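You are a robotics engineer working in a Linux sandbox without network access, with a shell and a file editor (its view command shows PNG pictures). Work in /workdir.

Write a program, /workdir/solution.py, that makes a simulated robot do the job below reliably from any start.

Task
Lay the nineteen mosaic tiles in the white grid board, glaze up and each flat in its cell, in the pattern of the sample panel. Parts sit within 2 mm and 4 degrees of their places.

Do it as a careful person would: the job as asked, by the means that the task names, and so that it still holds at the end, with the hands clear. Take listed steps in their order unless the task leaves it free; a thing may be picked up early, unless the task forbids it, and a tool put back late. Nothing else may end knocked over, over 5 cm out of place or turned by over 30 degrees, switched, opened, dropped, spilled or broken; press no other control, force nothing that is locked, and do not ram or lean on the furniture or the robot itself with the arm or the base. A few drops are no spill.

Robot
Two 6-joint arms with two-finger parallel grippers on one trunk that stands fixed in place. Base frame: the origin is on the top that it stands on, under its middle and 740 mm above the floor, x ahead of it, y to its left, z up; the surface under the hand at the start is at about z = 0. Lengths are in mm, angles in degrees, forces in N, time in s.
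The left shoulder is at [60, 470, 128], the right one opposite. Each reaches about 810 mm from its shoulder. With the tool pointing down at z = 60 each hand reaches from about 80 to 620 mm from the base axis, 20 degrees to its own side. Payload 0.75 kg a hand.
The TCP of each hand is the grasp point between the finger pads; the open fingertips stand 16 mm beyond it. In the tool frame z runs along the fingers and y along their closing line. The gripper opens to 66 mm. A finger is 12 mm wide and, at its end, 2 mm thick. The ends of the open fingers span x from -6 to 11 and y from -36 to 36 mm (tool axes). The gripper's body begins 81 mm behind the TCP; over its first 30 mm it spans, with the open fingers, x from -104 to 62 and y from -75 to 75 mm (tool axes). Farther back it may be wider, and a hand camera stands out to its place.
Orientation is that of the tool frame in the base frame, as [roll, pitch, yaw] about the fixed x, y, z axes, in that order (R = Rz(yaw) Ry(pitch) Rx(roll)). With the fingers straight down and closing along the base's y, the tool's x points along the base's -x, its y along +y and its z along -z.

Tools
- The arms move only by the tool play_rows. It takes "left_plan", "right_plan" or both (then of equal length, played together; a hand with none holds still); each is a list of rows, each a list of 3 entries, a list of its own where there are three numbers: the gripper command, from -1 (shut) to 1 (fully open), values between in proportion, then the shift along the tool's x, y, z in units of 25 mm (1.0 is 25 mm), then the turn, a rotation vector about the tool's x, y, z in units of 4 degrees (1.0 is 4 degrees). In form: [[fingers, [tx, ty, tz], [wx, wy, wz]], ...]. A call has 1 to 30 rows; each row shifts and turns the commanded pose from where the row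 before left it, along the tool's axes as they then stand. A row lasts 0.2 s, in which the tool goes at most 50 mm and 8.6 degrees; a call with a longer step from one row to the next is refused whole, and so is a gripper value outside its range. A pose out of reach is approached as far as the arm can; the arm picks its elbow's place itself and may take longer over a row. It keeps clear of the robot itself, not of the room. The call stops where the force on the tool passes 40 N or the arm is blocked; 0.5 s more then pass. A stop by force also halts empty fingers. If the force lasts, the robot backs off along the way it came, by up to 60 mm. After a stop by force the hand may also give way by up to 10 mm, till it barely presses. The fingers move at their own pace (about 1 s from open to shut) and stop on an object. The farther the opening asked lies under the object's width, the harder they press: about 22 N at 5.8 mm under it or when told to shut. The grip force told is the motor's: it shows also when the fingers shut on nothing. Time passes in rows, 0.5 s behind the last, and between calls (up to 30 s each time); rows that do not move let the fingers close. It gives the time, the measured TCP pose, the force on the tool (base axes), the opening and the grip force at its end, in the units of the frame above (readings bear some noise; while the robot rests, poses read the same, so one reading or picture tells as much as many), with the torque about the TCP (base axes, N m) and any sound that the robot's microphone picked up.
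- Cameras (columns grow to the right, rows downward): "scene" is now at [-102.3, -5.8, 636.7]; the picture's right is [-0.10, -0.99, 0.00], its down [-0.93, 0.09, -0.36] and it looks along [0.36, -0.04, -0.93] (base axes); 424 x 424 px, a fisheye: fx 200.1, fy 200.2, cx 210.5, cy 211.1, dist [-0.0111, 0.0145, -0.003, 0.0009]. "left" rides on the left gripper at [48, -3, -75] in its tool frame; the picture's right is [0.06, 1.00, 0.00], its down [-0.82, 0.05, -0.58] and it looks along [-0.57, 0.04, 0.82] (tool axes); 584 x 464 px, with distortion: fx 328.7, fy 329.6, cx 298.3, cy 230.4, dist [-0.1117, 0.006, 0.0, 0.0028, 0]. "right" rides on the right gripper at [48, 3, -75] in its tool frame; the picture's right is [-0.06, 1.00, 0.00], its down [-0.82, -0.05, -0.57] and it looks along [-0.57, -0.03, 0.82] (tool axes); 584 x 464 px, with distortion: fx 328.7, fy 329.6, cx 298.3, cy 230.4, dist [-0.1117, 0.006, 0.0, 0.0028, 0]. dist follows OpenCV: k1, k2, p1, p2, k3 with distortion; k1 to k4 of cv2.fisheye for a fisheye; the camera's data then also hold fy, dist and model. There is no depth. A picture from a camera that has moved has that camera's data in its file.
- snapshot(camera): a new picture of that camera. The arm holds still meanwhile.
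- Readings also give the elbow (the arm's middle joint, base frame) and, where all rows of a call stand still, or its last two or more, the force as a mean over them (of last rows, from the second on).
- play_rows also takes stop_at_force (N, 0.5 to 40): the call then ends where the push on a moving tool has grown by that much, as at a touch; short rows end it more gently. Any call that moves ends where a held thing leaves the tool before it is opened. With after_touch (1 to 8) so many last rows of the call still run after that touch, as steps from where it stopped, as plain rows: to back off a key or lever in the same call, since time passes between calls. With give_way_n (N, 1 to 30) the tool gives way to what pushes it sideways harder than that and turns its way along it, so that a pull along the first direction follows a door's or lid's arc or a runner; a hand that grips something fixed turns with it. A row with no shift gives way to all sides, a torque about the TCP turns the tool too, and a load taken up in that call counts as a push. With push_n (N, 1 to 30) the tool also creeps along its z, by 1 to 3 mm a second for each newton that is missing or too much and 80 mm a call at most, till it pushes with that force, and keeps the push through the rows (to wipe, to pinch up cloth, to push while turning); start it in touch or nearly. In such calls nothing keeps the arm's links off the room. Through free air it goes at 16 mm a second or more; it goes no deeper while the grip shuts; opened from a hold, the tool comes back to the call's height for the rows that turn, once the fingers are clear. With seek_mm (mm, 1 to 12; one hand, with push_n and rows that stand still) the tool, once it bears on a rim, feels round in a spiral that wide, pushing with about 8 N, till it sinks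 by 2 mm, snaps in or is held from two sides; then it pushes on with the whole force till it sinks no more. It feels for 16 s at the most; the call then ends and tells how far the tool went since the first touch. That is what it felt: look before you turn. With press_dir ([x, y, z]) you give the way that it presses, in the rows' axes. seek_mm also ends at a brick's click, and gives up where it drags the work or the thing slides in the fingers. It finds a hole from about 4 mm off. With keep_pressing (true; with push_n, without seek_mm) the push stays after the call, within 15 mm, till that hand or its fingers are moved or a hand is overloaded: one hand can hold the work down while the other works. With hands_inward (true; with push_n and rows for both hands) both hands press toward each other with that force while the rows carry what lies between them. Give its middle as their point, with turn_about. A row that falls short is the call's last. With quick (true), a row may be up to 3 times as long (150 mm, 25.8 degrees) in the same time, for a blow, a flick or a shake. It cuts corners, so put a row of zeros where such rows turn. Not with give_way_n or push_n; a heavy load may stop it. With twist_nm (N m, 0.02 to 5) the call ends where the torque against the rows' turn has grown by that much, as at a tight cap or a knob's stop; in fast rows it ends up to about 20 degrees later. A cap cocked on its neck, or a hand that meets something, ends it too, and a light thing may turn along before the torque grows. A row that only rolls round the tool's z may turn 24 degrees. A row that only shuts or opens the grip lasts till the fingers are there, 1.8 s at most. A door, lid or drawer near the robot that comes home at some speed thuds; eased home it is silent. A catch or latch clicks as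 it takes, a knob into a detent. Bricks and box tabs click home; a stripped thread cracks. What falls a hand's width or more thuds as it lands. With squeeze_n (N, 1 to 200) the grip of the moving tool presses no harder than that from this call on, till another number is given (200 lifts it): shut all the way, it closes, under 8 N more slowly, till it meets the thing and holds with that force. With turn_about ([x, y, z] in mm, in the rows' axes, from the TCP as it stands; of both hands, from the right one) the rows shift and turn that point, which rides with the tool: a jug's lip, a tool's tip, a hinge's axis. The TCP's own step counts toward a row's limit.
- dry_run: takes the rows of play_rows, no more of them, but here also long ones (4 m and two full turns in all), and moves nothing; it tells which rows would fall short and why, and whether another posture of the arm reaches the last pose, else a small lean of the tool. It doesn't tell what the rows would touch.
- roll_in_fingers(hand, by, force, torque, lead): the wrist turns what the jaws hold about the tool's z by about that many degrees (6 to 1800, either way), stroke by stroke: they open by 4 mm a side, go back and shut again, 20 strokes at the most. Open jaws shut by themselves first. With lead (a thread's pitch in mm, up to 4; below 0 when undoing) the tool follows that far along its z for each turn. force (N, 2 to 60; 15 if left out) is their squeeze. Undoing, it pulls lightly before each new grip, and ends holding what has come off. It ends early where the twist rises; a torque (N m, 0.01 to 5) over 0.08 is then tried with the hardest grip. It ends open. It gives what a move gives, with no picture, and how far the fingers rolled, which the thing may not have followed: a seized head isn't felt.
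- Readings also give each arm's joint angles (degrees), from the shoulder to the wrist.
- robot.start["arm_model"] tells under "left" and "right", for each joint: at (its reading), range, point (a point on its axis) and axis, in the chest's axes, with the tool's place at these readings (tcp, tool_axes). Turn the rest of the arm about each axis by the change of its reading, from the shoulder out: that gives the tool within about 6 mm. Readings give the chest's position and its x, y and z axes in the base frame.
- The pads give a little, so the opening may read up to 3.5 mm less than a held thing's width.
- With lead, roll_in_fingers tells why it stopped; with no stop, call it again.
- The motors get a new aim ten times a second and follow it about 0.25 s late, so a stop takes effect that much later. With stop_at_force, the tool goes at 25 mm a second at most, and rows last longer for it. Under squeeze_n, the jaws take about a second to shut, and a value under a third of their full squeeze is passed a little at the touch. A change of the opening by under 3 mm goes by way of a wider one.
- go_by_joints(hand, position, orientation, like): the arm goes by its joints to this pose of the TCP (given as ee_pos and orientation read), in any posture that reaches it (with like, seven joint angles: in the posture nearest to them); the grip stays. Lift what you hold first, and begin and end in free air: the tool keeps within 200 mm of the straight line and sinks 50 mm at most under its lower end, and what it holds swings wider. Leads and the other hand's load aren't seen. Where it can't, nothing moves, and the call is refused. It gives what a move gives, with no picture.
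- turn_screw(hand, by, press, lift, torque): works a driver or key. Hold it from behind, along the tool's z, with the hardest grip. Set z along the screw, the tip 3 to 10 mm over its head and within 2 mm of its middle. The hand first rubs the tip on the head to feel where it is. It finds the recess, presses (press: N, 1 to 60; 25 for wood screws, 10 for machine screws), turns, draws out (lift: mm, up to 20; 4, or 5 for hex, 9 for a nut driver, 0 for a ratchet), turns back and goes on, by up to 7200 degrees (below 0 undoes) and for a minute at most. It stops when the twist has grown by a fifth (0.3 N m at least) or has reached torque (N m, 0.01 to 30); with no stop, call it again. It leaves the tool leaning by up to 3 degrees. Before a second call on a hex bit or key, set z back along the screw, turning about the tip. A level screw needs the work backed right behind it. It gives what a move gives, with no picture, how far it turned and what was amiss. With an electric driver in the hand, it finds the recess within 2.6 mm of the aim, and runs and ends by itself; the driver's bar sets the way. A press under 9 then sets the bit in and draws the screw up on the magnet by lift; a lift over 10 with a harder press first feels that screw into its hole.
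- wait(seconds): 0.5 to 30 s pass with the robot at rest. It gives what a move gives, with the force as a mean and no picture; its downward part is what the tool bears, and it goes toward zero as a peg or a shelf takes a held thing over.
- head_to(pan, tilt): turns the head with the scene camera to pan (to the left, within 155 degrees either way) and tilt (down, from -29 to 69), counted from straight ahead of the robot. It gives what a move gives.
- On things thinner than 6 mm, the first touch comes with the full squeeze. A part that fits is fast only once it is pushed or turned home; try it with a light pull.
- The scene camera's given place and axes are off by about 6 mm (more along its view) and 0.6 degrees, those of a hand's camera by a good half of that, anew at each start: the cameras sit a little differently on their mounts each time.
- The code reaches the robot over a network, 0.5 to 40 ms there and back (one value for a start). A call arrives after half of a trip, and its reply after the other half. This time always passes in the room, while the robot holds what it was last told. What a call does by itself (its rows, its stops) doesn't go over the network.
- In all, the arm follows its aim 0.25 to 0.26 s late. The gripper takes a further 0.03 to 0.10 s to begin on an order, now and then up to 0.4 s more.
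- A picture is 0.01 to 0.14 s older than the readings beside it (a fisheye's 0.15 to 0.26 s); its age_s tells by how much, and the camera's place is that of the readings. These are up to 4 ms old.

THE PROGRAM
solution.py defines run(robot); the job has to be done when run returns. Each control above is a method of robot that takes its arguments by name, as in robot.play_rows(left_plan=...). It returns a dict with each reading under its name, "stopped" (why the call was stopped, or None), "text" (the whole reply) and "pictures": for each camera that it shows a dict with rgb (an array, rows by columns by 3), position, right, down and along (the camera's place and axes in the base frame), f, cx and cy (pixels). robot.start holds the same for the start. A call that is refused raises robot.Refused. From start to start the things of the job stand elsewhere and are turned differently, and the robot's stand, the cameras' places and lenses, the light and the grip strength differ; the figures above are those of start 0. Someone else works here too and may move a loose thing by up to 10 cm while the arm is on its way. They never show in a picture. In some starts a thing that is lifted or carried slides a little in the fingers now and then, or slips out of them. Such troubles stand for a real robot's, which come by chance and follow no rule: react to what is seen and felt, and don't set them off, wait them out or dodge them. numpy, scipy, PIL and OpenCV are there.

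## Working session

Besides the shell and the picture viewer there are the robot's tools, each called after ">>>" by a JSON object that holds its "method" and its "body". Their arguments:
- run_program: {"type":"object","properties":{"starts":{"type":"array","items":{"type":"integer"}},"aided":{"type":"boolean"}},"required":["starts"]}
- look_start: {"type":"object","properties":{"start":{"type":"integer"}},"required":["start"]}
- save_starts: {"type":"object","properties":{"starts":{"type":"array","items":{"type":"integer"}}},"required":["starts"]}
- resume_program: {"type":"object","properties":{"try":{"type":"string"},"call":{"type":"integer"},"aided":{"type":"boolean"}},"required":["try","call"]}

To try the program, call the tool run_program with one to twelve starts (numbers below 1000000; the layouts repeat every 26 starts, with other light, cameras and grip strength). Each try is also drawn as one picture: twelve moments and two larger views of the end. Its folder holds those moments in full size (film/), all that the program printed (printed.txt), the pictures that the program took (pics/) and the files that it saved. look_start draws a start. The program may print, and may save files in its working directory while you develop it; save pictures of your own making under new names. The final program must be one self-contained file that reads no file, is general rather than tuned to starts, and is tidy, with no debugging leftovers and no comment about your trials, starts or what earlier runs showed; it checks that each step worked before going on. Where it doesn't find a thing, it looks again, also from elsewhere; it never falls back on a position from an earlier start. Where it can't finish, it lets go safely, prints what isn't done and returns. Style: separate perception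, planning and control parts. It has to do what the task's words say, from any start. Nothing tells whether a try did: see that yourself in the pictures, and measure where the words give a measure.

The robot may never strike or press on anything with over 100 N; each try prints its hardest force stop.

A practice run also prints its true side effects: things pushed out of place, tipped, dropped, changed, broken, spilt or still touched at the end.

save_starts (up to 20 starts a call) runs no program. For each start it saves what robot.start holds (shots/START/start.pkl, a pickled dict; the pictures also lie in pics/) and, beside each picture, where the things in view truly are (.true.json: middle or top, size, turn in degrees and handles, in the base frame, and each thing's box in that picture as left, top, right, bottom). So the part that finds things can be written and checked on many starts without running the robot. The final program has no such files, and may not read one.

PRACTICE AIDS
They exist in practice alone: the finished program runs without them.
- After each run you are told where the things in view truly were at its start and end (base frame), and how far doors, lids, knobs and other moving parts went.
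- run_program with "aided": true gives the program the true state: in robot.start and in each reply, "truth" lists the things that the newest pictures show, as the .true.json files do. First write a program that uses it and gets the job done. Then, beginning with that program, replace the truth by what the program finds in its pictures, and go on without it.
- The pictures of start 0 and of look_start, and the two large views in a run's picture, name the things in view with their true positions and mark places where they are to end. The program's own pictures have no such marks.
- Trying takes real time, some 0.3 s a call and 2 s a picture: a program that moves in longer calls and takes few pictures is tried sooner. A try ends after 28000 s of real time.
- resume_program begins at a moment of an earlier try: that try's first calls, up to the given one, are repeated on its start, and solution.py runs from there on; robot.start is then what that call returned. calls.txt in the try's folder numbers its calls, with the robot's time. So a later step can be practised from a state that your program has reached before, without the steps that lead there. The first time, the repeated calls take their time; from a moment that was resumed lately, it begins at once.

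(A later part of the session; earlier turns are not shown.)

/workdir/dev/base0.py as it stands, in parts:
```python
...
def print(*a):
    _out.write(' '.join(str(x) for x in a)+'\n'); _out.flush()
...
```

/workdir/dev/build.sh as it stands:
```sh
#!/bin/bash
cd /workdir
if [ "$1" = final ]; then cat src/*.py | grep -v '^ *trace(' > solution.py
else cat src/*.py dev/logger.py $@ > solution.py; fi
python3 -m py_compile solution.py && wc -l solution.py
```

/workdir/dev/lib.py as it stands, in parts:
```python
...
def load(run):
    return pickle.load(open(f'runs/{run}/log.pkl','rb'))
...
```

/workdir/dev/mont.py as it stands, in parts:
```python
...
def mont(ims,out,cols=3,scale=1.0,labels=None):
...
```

>>> {"method": "run_program", "body": {"starts": [52,53,54,55,56,57,58,59,60,61,62,63]}}

```text
start 52: the program ran to its end; ended at 1106 s after 698 calls; force stops 0; side effects: none; picture: runs/020_start52/film.png
truly, at the start (base frame, mm): grid board middle [363.0, 96.0, 10.0], turned -90.0 degrees; mosaic tile middle [450.0, -285.0, 20.0], turned 26.0 degrees; mosaic tile middle [274.0, 511.0, 20.0], turned -168.0 degrees; mosaic tile middle [556.0, 303.0, 5.0], turned -69.0 degrees; mosaic tile middle [554.0, -252.0, 20.0], turned -143.0 degrees; mosaic tile middle [336.0, 413.0, 20.0], turned 125.0 degrees; mosaic tile middle [372.0, 287.0, 20.0], turned -94.0 degrees; mosaic tile middle [290.0, -226.0, 20.0], turned -149.0 degrees; mosaic tile middle [419.0, -381.0, 14.0], turned -134.0 degrees; mosaic tile middle [543.0, 554.0, 5.0], turned 43.0 degrees; mosaic tile middle [544.0, -139.0, 20.0], turned -98.0 degrees; mosaic tile middle [191.0, 350.0, 5.0], turned -136.0 degrees; mosaic tile middle [247.0, -123.0, 20.0], turned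 -176.0 degrees; mosaic tile middle [624.0, -150.0, 5.0], turned -161.0 degrees; mosaic tile middle [193.0, -259.0, 5.0], turned -139.0 degrees; mosaic tile middle [363.0, 546.0, 20.0], turned 60.0 degrees
truly, at the end (base frame, mm): grid board middle [363.0, 96.0, 10.0], turned -90.0 degrees; mosaic tile middle [459.0, 41.0, 21.0], turned -150.0 degrees; mosaic tile middle [411.0, 179.0, 21.0], turned 149.0 degrees; mosaic tile middle [267.0, 151.0, 21.0], turned 90.0 degrees; mosaic tile middle [267.0, 96.0, 21.0], turned -30.0 degrees; mosaic tile middle [316.0, 69.0, 21.0], turned 90.0 degrees; mosaic tile middle [410.0, 68.0, 21.0], turned 150.0 degrees; mosaic tile middle [459.0, 97.0, 21.0], turned 150.0 degrees; mosaic tile middle [364.0, -14.0, 21.0], turned -150.0 degrees; mosaic tile middle [363.0, 152.0, 21.0], turned 90.0 degrees; mosaic tile middle [363.0, 97.0, 21.0], turned -90.0 degrees; mosaic tile middle [316.0, 124.0, 21.0], turned -150.0 degrees; mosaic tile middle [459.0, 152.0, 21.0], turned 150.0 degrees; mosaic tile middle [315.0, 13.0, 21.0], turned -91.0 degrees; mosaic tile middle [363.0, 41.0, 21.0], turned -30.0 degrees; mosaic tile middle [410.0, 124.0, 21.0], turned -30.0 degrees
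All 19 tiles lie flat in their cells.

start 53: the program ran to its end; ended at 1111 s after 704 calls; force stops 0; side effects: none; picture: runs/020_start53/film.png
truly, at the start (base frame, mm): grid board middle [313.0, 93.0, 10.0], turned -90.0 degrees; mosaic tile middle [455.0, -371.0, 14.0], turned 79.0 degrees; mosaic tile middle [275.0, 569.0, 15.0], turned -116.0 degrees; mosaic tile middle [485.0, 435.0, 5.0], turned -10.0 degrees; mosaic tile middle [189.0, -108.0, 20.0], turned 76.0 degrees; mosaic tile middle [259.0, 410.0, 20.0], turned -121.0 degrees; mosaic tile middle [385.0, 297.0, 20.0], turned 28.0 degrees; mosaic tile middle [286.0, -407.0, 5.0], turned -95.0 degrees; mosaic tile middle [271.0, -131.0, 20.0], turned 16.0 degrees; mosaic tile middle [489.0, 350.0, 5.0], turned -114.0 degrees; mosaic tile middle [541.0, -250.0, 20.0], turned 143.0 degrees; mosaic tile middle [150.0, 336.0, 5.0], turned -47.0 degrees; mosaic tile middle [142.0, -293.0, 5.0], turned 86.0 degrees; mosaic tile middle [561.0, -114.0, 14.0], turned -171.0 degrees; mosaic tile middle [414.0, -260.0, 20.0], turned -153.0 degrees; mosaic tile middle [181.0, 577.0, 13.0], turned 77.0 degrees
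truly, at the end (base frame, mm): grid board middle [313.0, 93.0, 10.0], turned -90.0 degrees; mosaic tile middle [313.0, -17.0, 21.0], turned -30.0 degrees; mosaic tile middle [265.0, 176.0, 21.0], turned -31.0 degrees; mosaic tile middle [409.0, 148.0, 21.0], turned -90.0 degrees; mosaic tile middle [408.0, 93.0, 21.0], turned -30.0 degrees; mosaic tile middle [313.0, 148.0, 21.0], turned 150.0 degrees; mosaic tile middle [361.0, 121.0, 21.0], turned 90.0 degrees; mosaic tile middle [361.0, 10.0, 21.0], turned -90.0 degrees; mosaic tile middle [408.0, 37.0, 21.0], turned 30.0 degrees; mosaic tile middle [265.0, 121.0, 21.0], turned 150.0 degrees; mosaic tile middle [313.0, 94.0, 21.0], turned -90.0 degrees; mosaic tile middle [265.0, 66.0, 21.0], turned -90.0 degrees; mosaic tile middle [217.0, 38.0, 21.0], turned 149.0 degrees; mosaic tile middle [266.0, 11.0, 21.0], turned -30.0 degrees; mosaic tile middle [361.0, 66.0, 21.0], turned 150.0 degrees; mosaic tile middle [313.0, 39.0, 21.0], turned -30.0 degrees
All 19 tiles lie flat in their cells.

start 54: the program ran to its end; ended at 1119 s after 667 calls; force stops 0; side effects: none; picture: runs/020_start54/film.png
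truly, at the start (base frame, mm): grid board middle [319.0, 104.0, 10.0], turned -2.0 degrees; mosaic tile middle [216.0, -299.0, 15.0], turned -122.0 degrees; mosaic tile middle [521.0, 312.0, 14.0], turned -60.0 degrees; mosaic tile middle [394.0, -135.0, 20.0], turned -54.0 degrees; mosaic tile middle [283.0, 331.0, 20.0], turned -93.0 degrees; mosaic tile middle [365.0, -233.0, 20.0], turned -147.0 degrees; mosaic tile middle [359.0, -381.0, 5.0], turned 50.0 degrees; mosaic tile middle [283.0, 418.0, 20.0], turned -96.0 degrees; mosaic tile middle [199.0, -134.0, 5.0], turned 112.0 degrees; mosaic tile middle [194.0, 521.0, 5.0], turned 164.0 degrees; mosaic tile middle [549.0, -119.0, 20.0], turned 165.0 degrees; mosaic tile middle [283.0, -115.0, 20.0], turned 84.0 degrees; mosaic tile middle [564.0, -239.0, 20.0], turned -165.0 degrees; mosaic tile middle [272.0, -399.0, 5.0], turned 1.0 degrees; mosaic tile middle [382.0, 320.0, 20.0], turned 71.0 degrees; mosaic tile middle [639.0, -139.0, 5.0], turned -39.0 degrees
truly, at the end (base frame, mm): grid board middle [319.0, 104.0, 10.0], turned -2.0 degrees; mosaic tile middle [430.0, 100.0, 21.0], turned 118.0 degrees; mosaic tile middle [322.0, 200.0, 21.0], turned -62.0 degrees; mosaic tile middle [378.0, 198.0, 21.0], turned 178.0 degrees; mosaic tile middle [234.0, 59.0, 21.0], turned -62.0 degrees; mosaic tile middle [348.0, 151.0, 21.0], turned -122.0 degrees; mosaic tile middle [374.0, 103.0, 21.0], turned 179.0 degrees; mosaic tile middle [401.0, 54.0, 21.0], turned 118.0 degrees; mosaic tile middle [208.0, 108.0, 21.0], turned -1.0 degrees; mosaic tile middle [264.0, 106.0, 21.0], turned 59.0 degrees; mosaic tile middle [319.0, 104.0, 21.0], turned 118.0 degrees; mosaic tile middle [345.0, 55.0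, 21.0], turned 57.0 degrees; mosaic tile middle [261.0, 10.0, 21.0], turned -122.0 degrees; mosaic tile middle [403.0, 150.0, 21.0], turned 118.0 degrees; mosaic tile middle [289.0, 58.0, 21.0], turned -62.0 degrees; mosaic tile middle [293.0, 153.0, 21.0], turned 118.0 degrees
All 19 tiles lie flat in their cells.

start 55: the program ran to its end; ended at 1077 s after 668 calls; force stops 0; side effects: none; picture: runs/020_start55/film.png
truly, at the start (base frame, mm): grid board middle [303.0, 81.0, 10.0], turned 91.0 degrees; mosaic tile middle [186.0, -360.0, 19.0], turned -130.0 degrees; mosaic tile middle [465.0, 526.0, 16.0], turned 118.0 degrees; mosaic tile middle [491.0, 329.0, 5.0], turned -157.0 degrees; mosaic tile middle [325.0, -139.0, 20.0], turned -97.0 degrees; mosaic tile middle [272.0, 304.0, 20.0], turned -175.0 degrees; mosaic tile middle [351.0, 498.0, 20.0], turned 168.0 degrees; mosaic tile middle [286.0, -221.0, 20.0], turned 133.0 degrees; mosaic tile middle [397.0, -396.0, 5.0], turned 57.0 degrees; mosaic tile middle [205.0, 426.0, 20.0], turned 27.0 degrees; mosaic tile middle [506.0, -341.0, 20.0], turned 177.0 degrees; mosaic tile middle [282.0, 594.0, 5.0], turned -168.0 degrees; mosaic tile middle [152.0, -149.0, 5.0], turned 27.0 degrees; mosaic tile middle [276.0, -308.0, 20.0], turned 91.0 degrees; mosaic tile middle [445.0, -252.0, 20.0], turned 121.0 degrees; mosaic tile middle [516.0, 416.0, 5.0], turned 18.0 degrees
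truly, at the end (base frame, mm): grid board middle [303.0, 81.0, 10.0], turned 91.0 degrees; mosaic tile middle [304.0, -29.0, 21.0], turned 31.0 degrees; mosaic tile middle [254.0, 164.0, 21.0], turned -29.0 degrees; mosaic tile middle [398.0, 137.0, 21.0], turned -89.0 degrees; mosaic tile middle [398.0, 82.0, 21.0], turned -29.0 degrees; mosaic tile middle [350.0, 109.0, 21.0], turned 90.0 degrees; mosaic tile middle [254.0, 108.0, 21.0], turned 91.0 degrees; mosaic tile middle [207.0, 80.0, 21.0], turned 90.0 degrees; mosaic tile middle [208.0, 25.0, 21.0], turned -89.0 degrees; mosaic tile middle [303.0, 26.0, 21.0], turned -29.0 degrees; mosaic tile middle [303.0, 81.0, 21.0], turned -89.0 degrees; mosaic tile middle [302.0, 136.0, 21.0], turned -150.0 degrees; mosaic tile middle [206.0, 135.0, 21.0], turned -89.0 degrees; mosaic tile middle [352.0, -1.0, 21.0], turned -29.0 degrees; mosaic tile middle [255.0, 53.0, 21.0], turned 150.0 degrees; mosaic tile middle [350.0, 54.0, 21.0], turned -149.0 degrees
All 19 tiles lie flat in their cells.

start 56: the program ran to its end; ended at 1379 s after 582 calls; force stops 0; side effects: none; picture: runs/020_start56/film.png
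truly, at the start (base frame, mm): grid board middle [295.0, 75.0, 10.0], turned 176.0 degrees; mosaic tile middle [253.0, -411.0, 16.0], turned -3.0 degrees; mosaic tile middle [555.0, 420.0, 5.0], turned 171.0 degrees; mosaic tile middle [494.0, 331.0, 20.0], turned 153.0 degrees; mosaic tile middle [446.0, -399.0, 14.0], turned 63.0 degrees; mosaic tile middle [281.0, 329.0, 20.0], turned 80.0 degrees; mosaic tile middle [394.0, 491.0, 20.0], turned -91.0 degrees; mosaic tile middle [278.0, -261.0, 20.0], turned -91.0 degrees; mosaic tile middle [459.0, -298.0, 20.0], turned 69.0 degrees; mosaic tile middle [197.0, 308.0, 5.0], turned -93.0 degrees; mosaic tile middle [488.0, -175.0, 20.0], turned -52.0 degrees; mosaic tile middle [502.0, 594.0, 5.0], turned 174.0 degrees; mosaic tile middle [149.0, -198.0, 20.0], turned 107.0 degrees; mosaic tile middle [353.0, -388.0, 20.0], turned -80.0 degrees; mosaic tile middle [352.0, -253.0, 20.0], turned -168.0 degrees; mosaic tile middle [377.0, 585.0, 5.0], turned -179.0 degrees
truly, at the end (base frame, mm): grid board middle [295.0, 75.0, 10.0], turned 176.0 degrees; mosaic tile middle [253.0, -411.0, 16.0], turned -3.0 degrees; mosaic tile middle [547.0, 480.0, 26.0], turned -96.0 degrees; mosaic tile middle [246.0, 174.0, 21.0], turned 114.0 degrees; mosaic tile middle [446.0, -399.0, 14.0], turned 63.0 degrees; mosaic tile middle [281.0, 329.0, 20.0], turned 80.0 degrees; mosaic tile middle [394.0, 491.0, 20.0], turned -91.0 degrees; mosaic tile middle [278.0, -261.0, 20.0], turned -91.0 degrees; mosaic tile middle [459.0, -298.0, 20.0], turned 69.0 degrees; mosaic tile middle [197.0, 308.0, 5.0], turned -93.0 degrees; mosaic tile middle [488.0, -175.0, 20.0], turned -52.0 degrees; mosaic tile middle [502.0, 594.0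, 5.0], turned 174.0 degrees; mosaic tile middle [149.0, -198.0, 20.0], turned 107.0 degrees; mosaic tile middle [353.0, -388.0, 20.0], turned -80.0 degrees; mosaic tile middle [352.0, -253.0, 20.0], turned -168.0 degrees; mosaic tile middle [377.0, 585.0, 5.0], turned -179.0 degrees
Gave up: a tile is no longer where it was.
Not done: 18 tiles aren't laid, 0 aren't checked.

start 57: the program ran to its end; ended at 1005 s after 639 calls; force stops 0; side effects: none; picture: runs/020_start57/film.png
truly, at the start (base frame, mm): grid board middle [321.0, 35.0, 10.0], turned -94.0 degrees; mosaic tile middle [284.0, -447.0, 20.0], turned 25.0 degrees; mosaic tile middle [194.0, 503.0, 5.0], turned -121.0 degrees; mosaic tile middle [489.0, 270.0, 20.0], turned 5.0 degrees; mosaic tile middle [301.0, -314.0, 20.0], turned -180.0 degrees; mosaic tile middle [410.0, 322.0, 20.0], turned 4.0 degrees; mosaic tile middle [529.0, 403.0, 5.0], turned -75.0 degrees; mosaic tile middle [391.0, -420.0, 20.0], turned 63.0 degrees; mosaic tile middle [559.0, -367.0, 20.0], turned 93.0 degrees; mosaic tile middle [234.0, 345.0, 20.0], turned -98.0 degrees; mosaic tile middle [607.0, -241.0, 15.0], turned 125.0 degrees; mosaic tile middle [585.0, 310.0, 5.0], turned 93.0 degrees; mosaic tile middle [286.0, -233.0, 20.0], turned -92.0 degrees; mosaic tile middle [533.0, -452.0, 15.0], turned -116.0 degrees; mosaic tile middle [206.0, -279.0, 5.0], turned 160.0 degrees; mosaic tile middle [333.0, 532.0, 5.0], turned -89.0 degrees
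truly, at the end (base frame, mm): grid board middle [321.0, 36.0, 10.0], turned -94.0 degrees; mosaic tile middle [314.0, -74.0, 21.0], turned -94.0 degrees; mosaic tile middle [373.0, 115.0, 21.0], turned 146.0 degrees; mosaic tile middle [229.0, 97.0, 21.0], turned 26.0 degrees; mosaic tile middle [225.0, 42.0, 21.0], turned -94.0 degrees; mosaic tile middle [271.0, 12.0, 21.0], turned 86.0 degrees; mosaic tile middle [325.0, 91.0, 21.0], turned -153.0 degrees; mosaic tile middle [268.0, -44.0, 21.0], turned 86.0 degrees; mosaic tile middle [413.0, -26.0, 21.0], turned 26.0 degrees; mosaic tile middle [370.0, 60.0, 21.0], turned 146.0 degrees; mosaic tile middle [321.0, 35.0, 21.0], turned 86.0 degrees; mosaic tile middle [367.0, 5.0, 21.0], turned -94.0 degrees; mosaic tile middle [420.0, 85.0, 21.0], turned -154.0 degrees; mosaic tile middle [364.0, -51.0, 21.0], turned -153.0 degrees; mosaic tile middle [317.0, -19.0, 21.0], turned -154.0 degrees; mosaic tile middle [275.0, 66.0, 21.0], turned -93.0 degrees
All 19 tiles lie flat in their cells.

start 58: the program ran to its end; ended at 1010 s after 610 calls; force stops 0; side effects: none; picture: runs/020_start58/film.png
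truly, at the start (base frame, mm): grid board middle [363.0, 96.0, 10.0], turned -90.0 degrees; mosaic tile middle [283.0, -313.0, 20.0], turned -100.0 degrees; mosaic tile middle [547.0, 338.0, 5.0], turned -160.0 degrees; mosaic tile middle [370.0, -139.0, 20.0], turned -97.0 degrees; mosaic tile middle [318.0, 306.0, 20.0], turned 85.0 degrees; mosaic tile middle [198.0, -318.0, 5.0], turned 92.0 degrees; mosaic tile middle [275.0, -111.0, 20.0], turned 45.0 degrees; mosaic tile middle [268.0, 603.0, 5.0], turned 115.0 degrees; mosaic tile middle [509.0, -359.0, 20.0], turned -147.0 degrees; mosaic tile middle [422.0, 296.0, 20.0], turned 28.0 degrees; mosaic tile middle [468.0, -142.0, 20.0], turned -167.0 degrees; mosaic tile middle [311.0, -398.0, 5.0], turned -69.0 degrees; mosaic tile middle [639.0, -163.0, 5.0], turned 55.0 degrees; mosaic tile middle [199.0, 452.0, 5.0], turned -50.0 degrees; mosaic tile middle [227.0, -222.0, 17.0], turned -136.0 degrees; mosaic tile middle [365.0, 545.0, 20.0], turned -135.0 degrees
truly, at the end (base frame, mm): grid board middle [363.0, 96.0, 10.0], turned -90.0 degrees; mosaic tile middle [363.0, -14.0, 21.0], turned -31.0 degrees; mosaic tile middle [315.0, 179.0, 21.0], turned 150.0 degrees; mosaic tile middle [267.0, 151.0, 21.0], turned -30.0 degrees; mosaic tile middle [267.0, 96.0, 21.0], turned 30.0 degrees; mosaic tile middle [315.0, 69.0, 21.0], turned 150.0 degrees; mosaic tile middle [315.0, 124.0, 21.0], turned -30.0 degrees; mosaic tile middle [411.0, 14.0, 21.0], turned -30.0 degrees; mosaic tile middle [459.0, 151.0, 21.0], turned 90.0 degrees; mosaic tile middle [364.0, 151.0, 21.0], turned 150.0 degrees; mosaic tile middle [362.0, 96.0, 21.0], turned 30.0 degrees; mosaic tile middle [410.0, 124.0,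 21.0], turned -150.0 degrees; mosaic tile middle [267.0, 41.0, 21.0], turned -150.0 degrees; mosaic tile middle [315.0, 13.0, 21.0], turned 149.0 degrees; mosaic tile middle [363.0, 42.0, 21.0], turned 90.0 degrees; mosaic tile middle [410.0, 69.0, 21.0], turned -150.0 degrees
All 19 tiles lie flat in their cells.

start 59: the program ran to its end; ended at 1246 s after 774 calls; force stops 0; side effects: none; picture: runs/020_start59/film.png
truly, at the start (base frame, mm): grid board middle [337.0, 96.0, 10.0], turned -92.0 degrees; mosaic tile middle [283.0, -313.0, 20.0], turned -100.0 degrees; mosaic tile middle [193.0, 507.0, 5.0], turned 45.0 degrees; mosaic tile middle [356.0, -113.0, 20.0], turned -53.0 degrees; mosaic tile middle [208.0, 331.0, 5.0], turned 114.0 degrees; mosaic tile middle [411.0, -234.0, 20.0], turned -117.0 degrees; mosaic tile middle [214.0, -136.0, 14.0], turned 126.0 degrees; mosaic tile middle [323.0, 377.0, 20.0], turned 121.0 degrees; mosaic tile middle [584.0, -170.0, 20.0], turned -17.0 degrees; mosaic tile middle [264.0, -406.0, 5.0], turned -59.0 degrees; mosaic tile middle [414.0, -328.0, 20.0], turned 58.0 degrees; mosaic tile middle [541.0, -266.0, 20.0], turned -124.0 degrees; mosaic tile middle [277.0, 562.0, 16.0], turned 90.0 degrees; mosaic tile middle [191.0, -276.0, 5.0], turned 115.0 degrees; mosaic tile middle [410.0, 414.0, 20.0], turned 112.0 degrees; mosaic tile middle [465.0, -156.0, 20.0], turned -92.0 degrees
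truly, at the end (base frame, mm): grid board middle [337.0, 96.0, 10.0], turned -92.0 degrees; mosaic tile middle [240.0, 44.0, 21.0], turned 88.0 degrees; mosaic tile middle [433.0, 92.0, 21.0], turned 148.0 degrees; mosaic tile middle [341.0, 207.0, 21.0], turned 88.0 degrees; mosaic tile middle [389.0, 177.0, 21.0], turned 148.0 degrees; mosaic tile middle [340.0, 151.0, 21.0], turned -32.0 degrees; mosaic tile middle [289.0, 71.0, 21.0], turned 88.0 degrees; mosaic tile middle [242.0, 99.0, 21.0], turned 28.0 degrees; mosaic tile middle [333.0, -15.0, 21.0], turned 147.0 degrees; mosaic tile middle [387.0, 122.0, 21.0], turned 88.0 degrees; mosaic tile middle [338.0, 96.0, 21.0], turned -32.0 degrees; mosaic tile middle [290.0, 126.0, 21.0], turned -152.0 degrees; mosaic tile middle [431.0, 38.0, 21.0], turned 88.0 degrees; mosaic tile middle [286.0, 15.0, 21.0], turned 148.0 degrees; mosaic tile middle [384.0, 67.0, 21.0], turned -32.0 degrees; mosaic tile middle [335.0, 41.0, 21.0], turned 88.0 degrees
All 19 tiles lie flat in their cells.

start 60: the program ran to its end; ended at 948 s after 628 calls; force stops 0; side effects: none; picture: runs/020_start60/film.png
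truly, at the start (base frame, mm): grid board middle [288.0, 37.0, 10.0], turned 97.0 degrees; mosaic tile middle [307.0, -278.0, 20.0], turned -104.0 degrees; mosaic tile middle [464.0, 551.0, 5.0], turned -27.0 degrees; mosaic tile middle [576.0, 252.0, 5.0], turned -129.0 degrees; mosaic tile middle [545.0, -377.0, 20.0], turned -170.0 degrees; mosaic tile middle [370.0, 368.0, 20.0], turned -88.0 degrees; mosaic tile middle [215.0, 284.0, 14.0], turned -123.0 degrees; mosaic tile middle [452.0, -455.0, 5.0], turned 147.0 degrees; mosaic tile middle [429.0, -269.0, 20.0], turned -177.0 degrees; mosaic tile middle [284.0, 437.0, 20.0], turned 75.0 degrees; mosaic tile middle [621.0, -248.0, 5.0], turned -20.0 degrees; mosaic tile middle [352.0, 263.0, 20.0], turned -59.0 degrees; mosaic tile middle [186.0, -272.0, 5.0], turned -106.0 degrees; mosaic tile middle [457.0, -363.0, 20.0], turned -96.0 degrees; mosaic tile middle [533.0, -261.0, 20.0], turned 180.0 degrees; mosaic tile middle [198.0, 407.0, 5.0], turned 168.0 degrees
truly, at the end (base frame, mm): grid board middle [288.0, 37.0, 10.0], turned 97.0 degrees; mosaic tile middle [199.0, -29.0, 21.0], turned -83.0 degrees; mosaic tile middle [326.0, 125.0, 21.0], turned -23.0 degrees; mosaic tile middle [276.0, 147.0, 21.0], turned 157.0 degrees; mosaic tile middle [193.0, 27.0, 21.0], turned -84.0 degrees; mosaic tile middle [332.0, 70.0, 21.0], turned -84.0 degrees; mosaic tile middle [339.0, 15.0, 21.0], turned 97.0 degrees; mosaic tile middle [250.0, -50.0, 21.0], turned 36.0 degrees; mosaic tile middle [389.0, -7.0, 21.0], turned 157.0 degrees; mosaic tile middle [282.0, 92.0, 21.0], turned 96.0 degrees; mosaic tile middle [287.0, 37.0, 21.0], turned 37.0 degrees; mosaic tile middle [237.0, 60.0, 21.0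], turned -23.0 degrees; mosaic tile middle [300.0, -73.0, 21.0], turned -143.0 degrees; mosaic tile middle [384.0, 48.0, 21.0], turned 96.0 degrees; mosaic tile middle [243.0, 5.0, 21.0], turned -143.0 degrees; mosaic tile middle [294.0, -17.0, 21.0], turned -143.0 degrees
All 19 tiles lie flat in their cells.

start 61: the program ran to its end; ended at 1091 s after 660 calls; force stops 0; side effects: none; picture: runs/020_start61/film.png
truly, at the start (base frame, mm): grid board middle [363.0, 96.0, 10.0], turned -90.0 degrees; mosaic tile middle [222.0, -164.0, 5.0], turned -13.0 degrees; mosaic tile middle [471.0, 333.0, 20.0], turned 86.0 degrees; mosaic tile middle [188.0, -336.0, 5.0], turned 159.0 degrees; mosaic tile middle [285.0, 416.0, 20.0], turned -84.0 degrees; mosaic tile middle [574.0, -338.0, 20.0], turned 6.0 degrees; mosaic tile middle [327.0, -141.0, 20.0], turned 66.0 degrees; mosaic tile middle [202.0, 409.0, 5.0], turned -4.0 degrees; mosaic tile middle [397.0, -301.0, 20.0], turned -157.0 degrees; mosaic tile middle [366.0, 315.0, 20.0], turned -39.0 degrees; mosaic tile middle [350.0, -403.0, 5.0], turned -126.0 degrees; mosaic tile middle [441.0, -402.0, 5.0], turned 162.0 degrees; mosaic tile middle [441.0, -168.0, 20.0], turned 8.0 degrees; mosaic tile middle [258.0, 488.0, 20.0], turned -81.0 degrees; mosaic tile middle [530.0, -134.0, 20.0], turned 167.0 degrees; mosaic tile middle [567.0, 376.0, 5.0], turned -164.0 degrees
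truly, at the end (base frame, mm): grid board middle [363.0, 96.0, 10.0], turned -90.0 degrees; mosaic tile middle [459.0, 41.0, 21.0], turned -30.0 degrees; mosaic tile middle [315.0, 179.0, 21.0], turned -30.0 degrees; mosaic tile middle [459.0, 151.0, 21.0], turned 150.0 degrees; mosaic tile middle [315.0, 13.0, 21.0], turned 90.0 degrees; mosaic tile middle [411.0, 69.0, 21.0], turned -90.0 degrees; mosaic tile middle [411.0, 124.0, 21.0], turned -31.0 degrees; mosaic tile middle [267.0, 97.0, 21.0], turned 150.0 degrees; mosaic tile middle [268.0, 152.0, 21.0], turned -151.0 degrees; mosaic tile middle [363.0, 41.0, 21.0], turned -30.0 degrees; mosaic tile middle [363.0, 96.0, 21.0], turned -30.0 degrees; mosaic tile middle [315.0, 124.0, 21.0], turned 150.0 degrees; mosaic tile middle [268.0, 41.0, 21.0], turned -30.0 degrees; mosaic tile middle [411.0, 13.0, 21.0], turned 90.0 degrees; mosaic tile middle [315.0, 69.0, 21.0], turned 150.0 degrees; mosaic tile middle [363.0, 151.0, 21.0], turned -150.0 degrees
All 19 tiles lie flat in their cells.

start 62: the program ran to its end; ended at 1056 s after 640 calls; force stops 0; side effects: none; picture: runs/020_start62/film.png
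truly, at the start (base frame, mm): grid board middle [344.0, 102.0, 10.0], turned -90.0 degrees; mosaic tile middle [245.0, -317.0, 20.0], turned -52.0 degrees; mosaic tile middle [554.0, 416.0, 5.0], turned -160.0 degrees; mosaic tile middle [291.0, 603.0, 5.0], turned -108.0 degrees; mosaic tile middle [349.0, -106.0, 20.0], turned 22.0 degrees; mosaic tile middle [370.0, 418.0, 20.0], turned -88.0 degrees; mosaic tile middle [405.0, 296.0, 20.0], turned -92.0 degrees; mosaic tile middle [204.0, -196.0, 5.0], turned -173.0 degrees; mosaic tile middle [424.0, -359.0, 20.0], turned 3.0 degrees; mosaic tile middle [188.0, 520.0, 5.0], turned 10.0 degrees; mosaic tile middle [540.0, -220.0, 20.0], turned 131.0 degrees; mosaic tile middle [186.0, 376.0, 5.0], turned -48.0 degrees; mosaic tile middle [312.0, -411.0, 5.0], turned 88.0 degrees; mosaic tile middle [563.0, -314.0, 20.0], turned 1.0 degrees; mosaic tile middle [370.0, -224.0, 20.0], turned 17.0 degrees; mosaic tile middle [283.0, -226.0, 20.0], turned -94.0 degrees
truly, at the end (base frame, mm): grid board middle [344.0, 102.0, 10.0], turned -90.0 degrees; mosaic tile middle [439.0, 47.0, 21.0], turned 89.0 degrees; mosaic tile middle [392.0, 184.0, 21.0], turned 30.0 degrees; mosaic tile middle [344.0, 212.0, 21.0], turned -29.0 degrees; mosaic tile middle [439.0, 102.0, 21.0], turned 30.0 degrees; mosaic tile middle [392.0, 129.0, 21.0], turned -150.0 degrees; mosaic tile middle [295.0, 130.0, 21.0], turned -30.0 degrees; mosaic tile middle [248.0, 101.0, 21.0], turned 90.0 degrees; mosaic tile middle [248.0, 47.0, 21.0], turned 90.0 degrees; mosaic tile middle [344.0, 47.0, 21.0], turned -30.0 degrees; mosaic tile middle [344.0, 102.0, 21.0], turned 90.0 degrees; mosaic tile middle [296.0, 74.0, 21.0],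 turned -90.0 degrees; mosaic tile middle [343.0, -8.0, 21.0], turned 90.0 degrees; mosaic tile middle [295.0, 19.0, 21.0], turned -150.0 degrees; mosaic tile middle [391.0, 74.0, 21.0], turned -90.0 degrees; mosaic tile middle [344.0, 157.0, 21.0], turned -30.0 degrees
All 19 tiles lie flat in their cells.

start 63: the program ran to its end; ended at 940 s after 615 calls; force stops 0; side effects: none; picture: runs/020_start63/film.png
truly, at the start (base frame, mm): grid board middle [363.0, -4.0, 10.0], turned -90.0 degrees; mosaic tile middle [378.0, -505.0, 5.0], turned -163.0 degrees; mosaic tile middle [560.0, 334.0, 5.0], turned 147.0 degrees; mosaic tile middle [355.0, 387.0, 20.0], turned 163.0 degrees; mosaic tile middle [412.0, -232.0, 20.0], turned 35.0 degrees; mosaic tile middle [515.0, 438.0, 16.0], turned 88.0 degrees; mosaic tile middle [246.0, 230.0, 20.0], turned 151.0 degrees; mosaic tile middle [443.0, -329.0, 20.0], turned 158.0 degrees; mosaic tile middle [550.0, -307.0, 20.0], turned -73.0 degrees; mosaic tile middle [270.0, 487.0, 5.0], turned -145.0 degrees; mosaic tile middle [552.0, -397.0, 20.0], turned -13.0 degrees; mosaic tile middle [368.0, 215.0, 20.0], turned -84.0 degrees; mosaic tile middle [191.0, -397.0, 5.0], turned 40.0 degrees; mosaic tile middle [461.0, -475.0, 15.0], turned 5.0 degrees; mosaic tile middle [587.0, -215.0, 20.0], turned 93.0 degrees; mosaic tile middle [437.0, 405.0, 20.0], turned -168.0 degrees
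truly, at the end (base frame, mm): grid board middle [363.0, -4.0, 10.0], turned -90.0 degrees; mosaic tile middle [267.0, -60.0, 21.0], turned -150.0 degrees; mosaic tile middle [411.0, 79.0, 21.0], turned -30.0 degrees; mosaic tile middle [363.0, 107.0, 21.0], turned -150.0 degrees; mosaic tile middle [459.0, -3.0, 21.0], turned 150.0 degrees; mosaic tile middle [411.0, -31.0, 21.0], turned 30.0 degrees; mosaic tile middle [315.0, 24.0, 21.0], turned 30.0 degrees; mosaic tile middle [316.0, -86.0, 21.0], turned 150.0 degrees; mosaic tile middle [459.0, -59.0, 21.0], turned -149.0 degrees; mosaic tile middle [364.0, 51.0, 21.0], turned -150.0 degrees; mosaic tile middle [363.0, -3.0, 21.0], turned -30.0 degrees; mosaic tile middle [315.0, -31.0, 21.0], turned -90.0 degrees; mosaic tile middle [363.0, -115.0, 21.0], turned 30.0 degrees; mosaic tile middle [411.0, -87.0, 21.0], turned -30.0 degrees; mosaic tile middle [363.0, -59.0, 21.0], turned -149.0 degrees; mosaic tile middle [411.0, 24.0, 21.0], turned -90.0 degrees
All 19 tiles lie flat in their cells.
```

View /workdir/runs/020_start56/film.png

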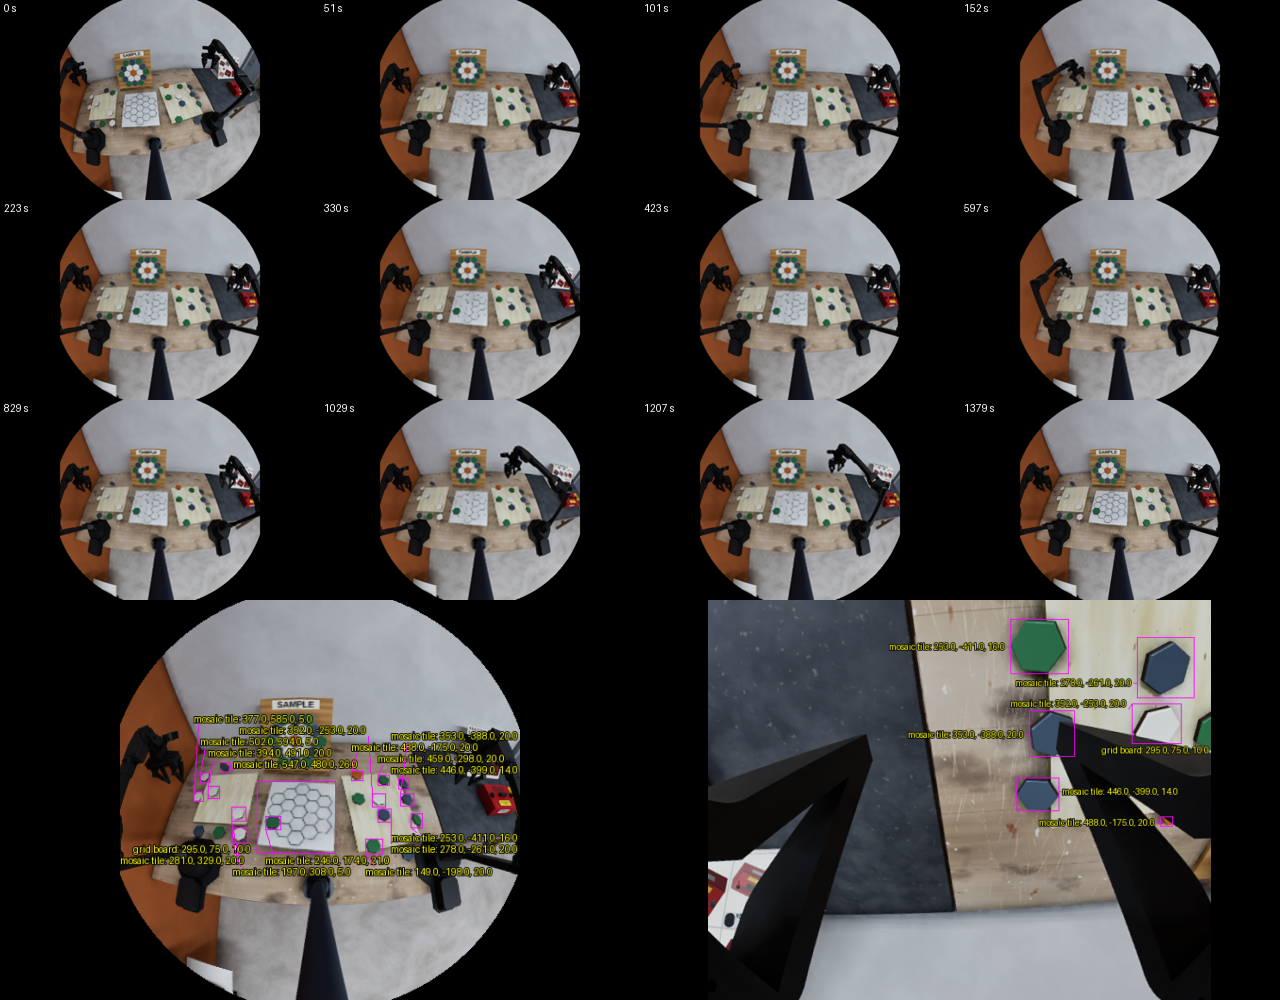

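```bash
cd /workdir && cp solution.py final_v1.py && rm -rf src_v6 && cp -r src src_v6 && ls runs/020_start56 runs/020_start56/pics | head -30; ls runs/020_start56/pics | wc -l; sed -n 1,5p runs/020_start56/calls.txt | cut -c1-200
```

```text
runs/020_start56:
calls.txt
film
film.png
pics
printed.txt
solution.py

runs/020_start56/pics:
000_left.json
000_left.png
000_right.json
000_right.png
000_scene.json
000_scene.png
004_scene.json
004_scene.png
007_right.json
007_right.png
011_right.json
011_right.png
013_right.json
013_right.png
017_right.json
017_right.png
020_right.json
020_right.png
022_right.json
022_right.png
029_left.json
488
1 1.3 s go_by_joints
2 2.6 s go_by_joints
3 3.8 s head_to
4 3.8 s snapshot
5 10.6 s play_rows
```

```bash
cd /workdir && dev/build.sh
```

```text
2005 solution.py
```

>>> {"method": "run_program", "body": {"starts": [56], "aided": true}}

```text
start 56: the program ran to its end; ended at 1060 s after 678 calls; force stops 0; side effects: none; picture: runs/021_start56/film.png
truly, at the start (base frame, mm): grid board middle [295.0, 75.0, 10.0], turned 176.0 degrees; mosaic tile middle [253.0, -411.0, 16.0], turned -3.0 degrees; mosaic tile middle [555.0, 420.0, 5.0], turned 171.0 degrees; mosaic tile middle [494.0, 331.0, 20.0], turned 153.0 degrees; mosaic tile middle [446.0, -399.0, 14.0], turned 63.0 degrees; mosaic tile middle [281.0, 329.0, 20.0], turned 80.0 degrees; mosaic tile middle [394.0, 491.0, 20.0], turned -91.0 degrees; mosaic tile middle [278.0, -261.0, 20.0], turned -91.0 degrees; mosaic tile middle [459.0, -298.0, 20.0], turned 69.0 degrees; mosaic tile middle [197.0, 308.0, 5.0], turned -93.0 degrees; mosaic tile middle [488.0, -175.0, 20.0], turned -52.0 degrees; mosaic tile middle [502.0, 594.0, 5.0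], turned 174.0 degrees; mosaic tile middle [149.0, -198.0, 20.0], turned 107.0 degrees; mosaic tile middle [353.0, -388.0, 20.0], turned -80.0 degrees; mosaic tile middle [352.0, -253.0, 20.0], turned -168.0 degrees; mosaic tile middle [377.0, 585.0, 5.0], turned -179.0 degrees
truly, at the end (base frame, mm): grid board middle [295.0, 75.0, 10.0], turned 176.0 degrees; mosaic tile middle [343.0, -24.0, 21.0], turned -4.0 degrees; mosaic tile middle [302.0, 171.0, 21.0], turned 56.0 degrees; mosaic tile middle [247.0, 174.0, 21.0], turned 116.0 degrees; mosaic tile middle [215.0, 128.0, 21.0], turned 176.0 degrees; mosaic tile middle [350.0, 72.0, 21.0], turned 56.0 degrees; mosaic tile middle [239.0, 78.0, 21.0], turned -64.0 degrees; mosaic tile middle [381.0, 117.0, 21.0], turned 177.0 degrees; mosaic tile middle [234.0, -17.0, 21.0], turned 176.0 degrees; mosaic tile middle [264.0, 30.0, 21.0], turned 176.0 degrees; mosaic tile middle [295.0, 75.0, 21.0], turned -64.0 degrees; mosaic tile middle [270.0, 124.0, 21.0], turned -124.0 degrees; mosaic tile middle [405.0, 67.0, 21.0], turned 176.0 degrees; mosaic tile middle [209.0, 33.0, 21.0], turned -4.0 degrees; mosaic tile middle [319.0, 25.0, 21.0], turned -63.0 degrees; mosaic tile middle [325.0, 121.0, 21.0], turned -124.0 degrees
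All 19 tiles lie flat in their cells.
```

```bash
cd /workdir && python3 - <<'EOF'
import json,glob,os,numpy as np
calls={int(l.split()[0]):l.split()[1] for l in open('runs/020_start56/calls.txt') if l[0].isdigit()}
for f in sorted(glob.glob('runs/020_start56/pics/*.json')):
    n=int(os.path.basename(f)[:3]); 
    if n<45 or n>330: continue
    d=json.load(open(f)); p=np.array(d['position']); a=np.array(d['along'])
    hit=p+a*(18-p[2])/a[2]
    print(os.path.basename(f)[:-5],calls[n],p.round().astype(int),hit[:2].round().astype(int), end=' | ')
EOF
echo; cat dev/lib.py | head -60; cat dev/show.py
```

```text
045_left 117.5 [490 105 205] [296 161] | 051_scene 133.6 [-84   0 653] [360   0] | 053_left 135.9 [277 508 340] [384 485] | 056_left 139.5 [279 276 341] [365 207] | 058_left 143.6 [211  97 329] [278 -59] | 063_right 154.3 [ 221 -302  344] [ 303 -240] | 066_right 156.5 [ 448 -409  331] [ 608 -401] | 068_right 160.1 [ 407 -282  309] [ 610 -191] | 070_right 163.5 [ 332 -460  332] [ 493 -469] | 073_right 166.1 [ 155 -462  343] [ 256 -469] | 078_left 169.5 [489 313 180] [531 382] | 080_left 172.2 [477 305 133] [506 354] | 085_left 183.5 [475 306 154] [511 364] | 088_left 187.7 [216 154 155] [276 180] | 094_left 193.9 [218 157 120] [262 176] | 100_left 200.2 [222 160 213] [276 178] | 102_left 205.8 [133 119 181] [276 179] | 106_left 215.7 [560 462 166] [557 358] | 108_left 223.5 [537 463 114] [552 394] | 114_left 234.4 [556 464 148] [553 372] | 120_left 248.4 [548 430 252] [555 359] | 123_left 261.9 [453 444 329] [622 436] | 125_left 265.1 [222 336 340] [308 271] | 127_left 272.5 [210  97 330] [278 -60] | 132_right 292.8 [ 221 -301  342] [ 302 -241] | 134_right 293.6 [ 446 -411  331] [ 606 -405] | 136_right 301.1 [ 409 -282  311] [ 611 -194] | 139_right 305.2 [ 272 -407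  342] [ 372 -395] | 141_right 310.5 [ 155 -461  344] [ 256 -470] | 143_right 316.9 [ 232 -387  284] [ 188 -652] | 147_right 326.0 [ 152 -239  330] [225 -98] | 149_right 329.8 [ 112 -185  329] [155 -33] | 154_left 343.0 [108 221 331] [149  54] | 156_left 348.3 [161 492 340] [266 524] | 160_left 355.6 [582 459 190] [494 517] | 163_left 358.4 [453 492 330] [623 506] | 165_left 363.6 [277 388 339] [379 355] | 168_left 373.6 [251 205 330] [357  69] | 172_right 382.1 [ 198 -235  332] [ 292 -104] | 174_right 388.0 [ 410 -284  312] [ 614 -193] | 177_right 398.4 [ 273 -460  343] [ 372 -470] | 179_right 405.5 [ 219 -358  343] [ 308 -313] | 181_right 406.9 [ 159 -125  332] [218  25] | 183_right 411.2 [ 119 -191  343] [156 -96] | 186_right 423.1 [ 363 -243  312] [ 549 -121] | 188_right 427.4 [ 459 -462  284] [ 751 -471] | 190_right 432.6 [ 444 -461  281] [ 670 -636] | 192_right 436.3 [ 281 -449  283] [ 491 -641] | 194_right 440.5 [ 229 -407  284] [ 110 -644] | 197_right 445.9 [ 456 -370  310] [ 676 -331] | 201_left 459.4 [295 254 330] [426 142] | 203_left 462.7 [224 279 340] [298 199] | 205_left 466.6 [160 492 340] [265 520] | 209_left 475.6 [581 503 191] [492 443] | 212_left 485.3 [453 493 331] [622 507] | 214_left 493.9 [276 386 341] [379 351] | 216_left 495.4 [250 205 332] [355  67] | 221_right 508.0 [ 198 -234  332] [ 293 -103] | 223_right 514.6 [ 409 -285  311] [ 612 -194] | 225_right 521.3 [ 272 -459  343] [ 372 -469] | 227_right 524.9 [ 218 -358  343] [ 307 -313] | 230_right 534.3 [ 159 -125  332] [218  24] | 232_right 538.2 [ 260 -432  285] [ 110 -230] | 234_right 543.6 [ 454 -416  311] [ 675 -402] | 236_right 550.6 [ 474 -444  311] [ 663 -565] | 238_right 557.4 [ 363 -243  311] [ 552 -122] | 243_left 563.9 [297 255 331] [427 143] | 245_left 567.0 [223 279 339] [298 200] |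 247_left 573.7 [161 492 341] [266 520] | 250_left 581.7 [582 504 189] [493 443] | 254_left 597.0 [453 494 331] [623 509] | 256_left 597.8 [276 388 340] [380 353] | 258_left 605.3 [252 204 331] [359  67] | 262_right 615.4 [ 198 -233  332] [ 293 -103] | 265_right 621.6 [ 410 -283  311] [ 615 -191] | 267_right 625.2 [ 271 -461  343] [ 370 -472] | 269_right 630.4 [ 218 -356  343] [ 308 -312] | 271_right 634.1 [ 158 -125  331] [217  25] | 273_right 638.1 [ 260 -432  285] [ 110 -229] | 275_right 643.4 [ 453 -417  312] [ 675 -403] | 278_right 656.7 [ 473 -445  311] [ 662 -565] | 280_right 659.9 [ 458 -327  312] [ 672 -267] | 282_right 663.1 [ 422 -185  311] [605 -63] | 286_left 672.6 [296 253 330] [426 141] | 288_left 676.9 [225 278 339] [298 200] | 290_left 682.2 [161 493 341] [268 521] | 294_left 698.6 [582 458 190] [494 516] | 297_left 702.9 [453 491 330] [623 506] | 299_left 708.7 [276 388 340] [380 354] | 301_left 715.2 [252 207 330] [358  71] | 305_right 724.1 [ 199 -234  331] [ 293 -104] | 308_right 732.1 [ 410 -283  311] [ 614 -192] | 310_right 738.0 [ 271 -459  344] [ 372 -470] | 312_right 741.8 [ 218 -358  343] [ 306 -314] | 314_right 747.5 [ 159 -124  332] [219  27] | 316_right 751.3 [ 259 -431  285] [ 110 -228] | 318_right 753.5 [ 454 -417  312] [ 676 -402] | 320_right 756.4 [ 474 -444  311] [ 663 -565] | 322_right 761.6 [ 459 -324  312] [ 672 -264] | 325_right 766.4 [ 421 -183  309] [604 -59] | 329_left 774.0 [349 247 330] [487 148] | 
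import pickle,sys,glob,os,time
sys.path.insert(0,'dev'); from mont import mont
def trace(*a): pass
for f in sorted(glob.glob('src/[abc]*.py')): exec(compile(open(f).read(),f,'exec'))
np.set_printoptions(suppress=True,linewidth=200,precision=2)
def toolof(r,h): return pose(r[h+'_ee_pos'],Rotation.from_euler('xyz',r[h+'_orientation'],degrees=True).as_matrix())
def draw(view,fits,scale=1,gamma=.75,crop=None,mask=True):
    im=(255*(view.rgb[...,::-1]/255)**gamma).astype(np.uint8)
    im=cv2.resize(im,None,fx=scale,fy=scale,interpolation=cv2.INTER_CUBIC)
    if mask:
        cs,_=cv2.findContours(cv2.resize(view.hidden,None,fx=scale,fy=scale,interpolation=0),cv2.RETR_LIST,cv2.CHAIN_APPROX_NONE); cv2.drawContours(im,cs,-1,(255,0,255),1)
    for f in fits:
        if f is None or not len(f.edges): continue
        for p,s in zip(view.project(f.edges.inner,f.frame),f.support):
            cv2.circle(im,tuple(np.round(((p+.5)*scale-.5)*16).astype(int).tolist()),20,(0,int(255*s),int(255*(1-s))) ,-1,cv2.LINE_AA,4)
    if crop is not None: im=im[int(crop[1]*scale):int(crop[3]*scale),int(crop[0]*scale):int(crop[2]*scale)]
    return im
import json
def load(run):
    return pickle.load(open(f'runs/{run}/log.pkl','rb'))
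def view_of(run,x):
    if 'png' in x:
        j=dict(x['lens'],rgb=cv2.imdecode(np.frombuffer(x['png'],np.uint8),1),position=np.zeros(3),right=[1,0,0],down=[0,1,0],along=[0,0,1]); v=View(j,1.0 if x.get('balanced') else x['cast']); v.camera=x['camera'].copy(); hide_fingers(v,x['tool'],x['width']); return v
    b=f"runs/{run}/pics/{x['call']:03d}_{x['side']}"; j=json.load(open(b+'.json')); j=j.get('camera',j) if isinstance(j.get('camera'),dict) else j
    j['rgb']=cv2.imread(b+'.png')[...,::-1]; v=View(j); v.camera=x['camera'].copy(); hide_fingers(v,x['tool'],x['width']); return v
def look(L,call): return [x for x in L['looks'] if x['call']==call][0]
exec(open('dev/lib.py').read())
# show.py scale cols run:call ...
sc=float(sys.argv[1]); cols=int(sys.argv[2]); ims=[]; labs=[]; C={}
for a in sys.argv[3:]:
    if ':' in a: run,a=a.split(':')
    if run not in C: C[run]=load(run)
    x=min(C[run]['looks'],key=lambda x:abs(x['call']-int(a))); ims.append(draw(view_of(run,x),[],1,mask=False)); labs.append(f"{run[4:]}:{x['call']}")
mont(ims,'v/a.png',cols,sc,labs)
```

```bash
cd /workdir && cat > dev/showp.py <<'EOF'
exec(open('dev/lib.py').read())
# showp.py scale cols run call ...   (the run's own pictures)
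sc=float(sys.argv[1]); cols=int(sys.argv[2]); run=sys.argv[3]; ims=[]; labs=[]
for a in sys.argv[4:]:
    f=glob.glob(f'runs/{run}/pics/{int(a):03d}_*.png')[0]
    im=cv2.imread(f); im=(255*(im/255)**.75).astype(np.uint8); im=cv2.resize(im,(584,464)); ims.append(im); labs.append(os.path.basename(f)[:-4])
mont(ims,'v/a.png',cols,sc,labs)
EOF
rm -f v/a.png; python3 dev/showp.py 0.7 3 020_start56 106 108 114 120 123 160 163 209 250; sed -n 104,124p runs/020_start56/calls.txt | tr '\n' ';'; grep -n "MOVE\|SETBACK\|searched" runs/021_start56/out.txt | head -12
```

```text
104 210.0 s snapshot;105 215.7 s play_rows;106 215.7 s snapshot;107 222.7 s play_rows;108 223.5 s go_by_joints;109 226.4 s play_rows;110 226.5 s snapshot;111 231.9 s play_rows;112 231.9 s snapshot;113 234.4 s play_rows;114 234.4 s snapshot;115 237.8 s play_rows;116 237.8 s snapshot;117 241.4 s play_rows;118 241.5 s snapshot;119 248.3 s play_rows;120 248.4 s snapshot;121 255.6 s play_rows;122 261.9 s play_rows;123 261.9 s snapshot;124 265.0 s play_rows;72:[58]   searched 20 {}
73:[58] MOVE 0 left white [341.8  76.1  22.9] tilt 0 grip 0 0.0 0 cell 13 cost -0.1
75:[62] SETBACK a tile is no longer where it was
76:[62] MOVE 0 left green [487.6 328.9  18.4] tilt 0 grip 10 0.0 0 cell 16 cost 0.1
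110:[88] MOVE 1 left blue [546.4 421.2   7.9] tilt 1 grip 0 0.0 0 cell 12 cost -1.0
144:[113] MOVE 2 left green [186.1 406.2  10.6] tilt 1 grip 20 0.0 0 cell 7 cost 2.7
180:[139] MOVE 3 right blue [ 437.1 -400.7   17.6] tilt 19 grip 20 0.0 0 cell 17 cost 3.0
214:[177] MOVE 4 left white [486.7 594.8  15.6] tilt 0 grip 0 0.0 0 cell 13 cost -0.8
244:[201] MOVE 5 left white [362.1 584.   18.1] tilt 0 grip 0 0.0 0 cell 8 cost -0.8
274:[224] MOVE 6 right blue [ 269.9 -261.4   24.6] tilt 0 grip 30 0.0 0 cell 3 cost 5.8
309:[258] MOVE 7 right green [ 348.7 -162.1   18.4] tilt 0 grip 0 0.0 0 cell 18 cost 0.5
343:[292] MOVE 8 left white [381.4 492.4  25.7] tilt 0 grip 0 0.0 0 cell 14 cost -0.6
```

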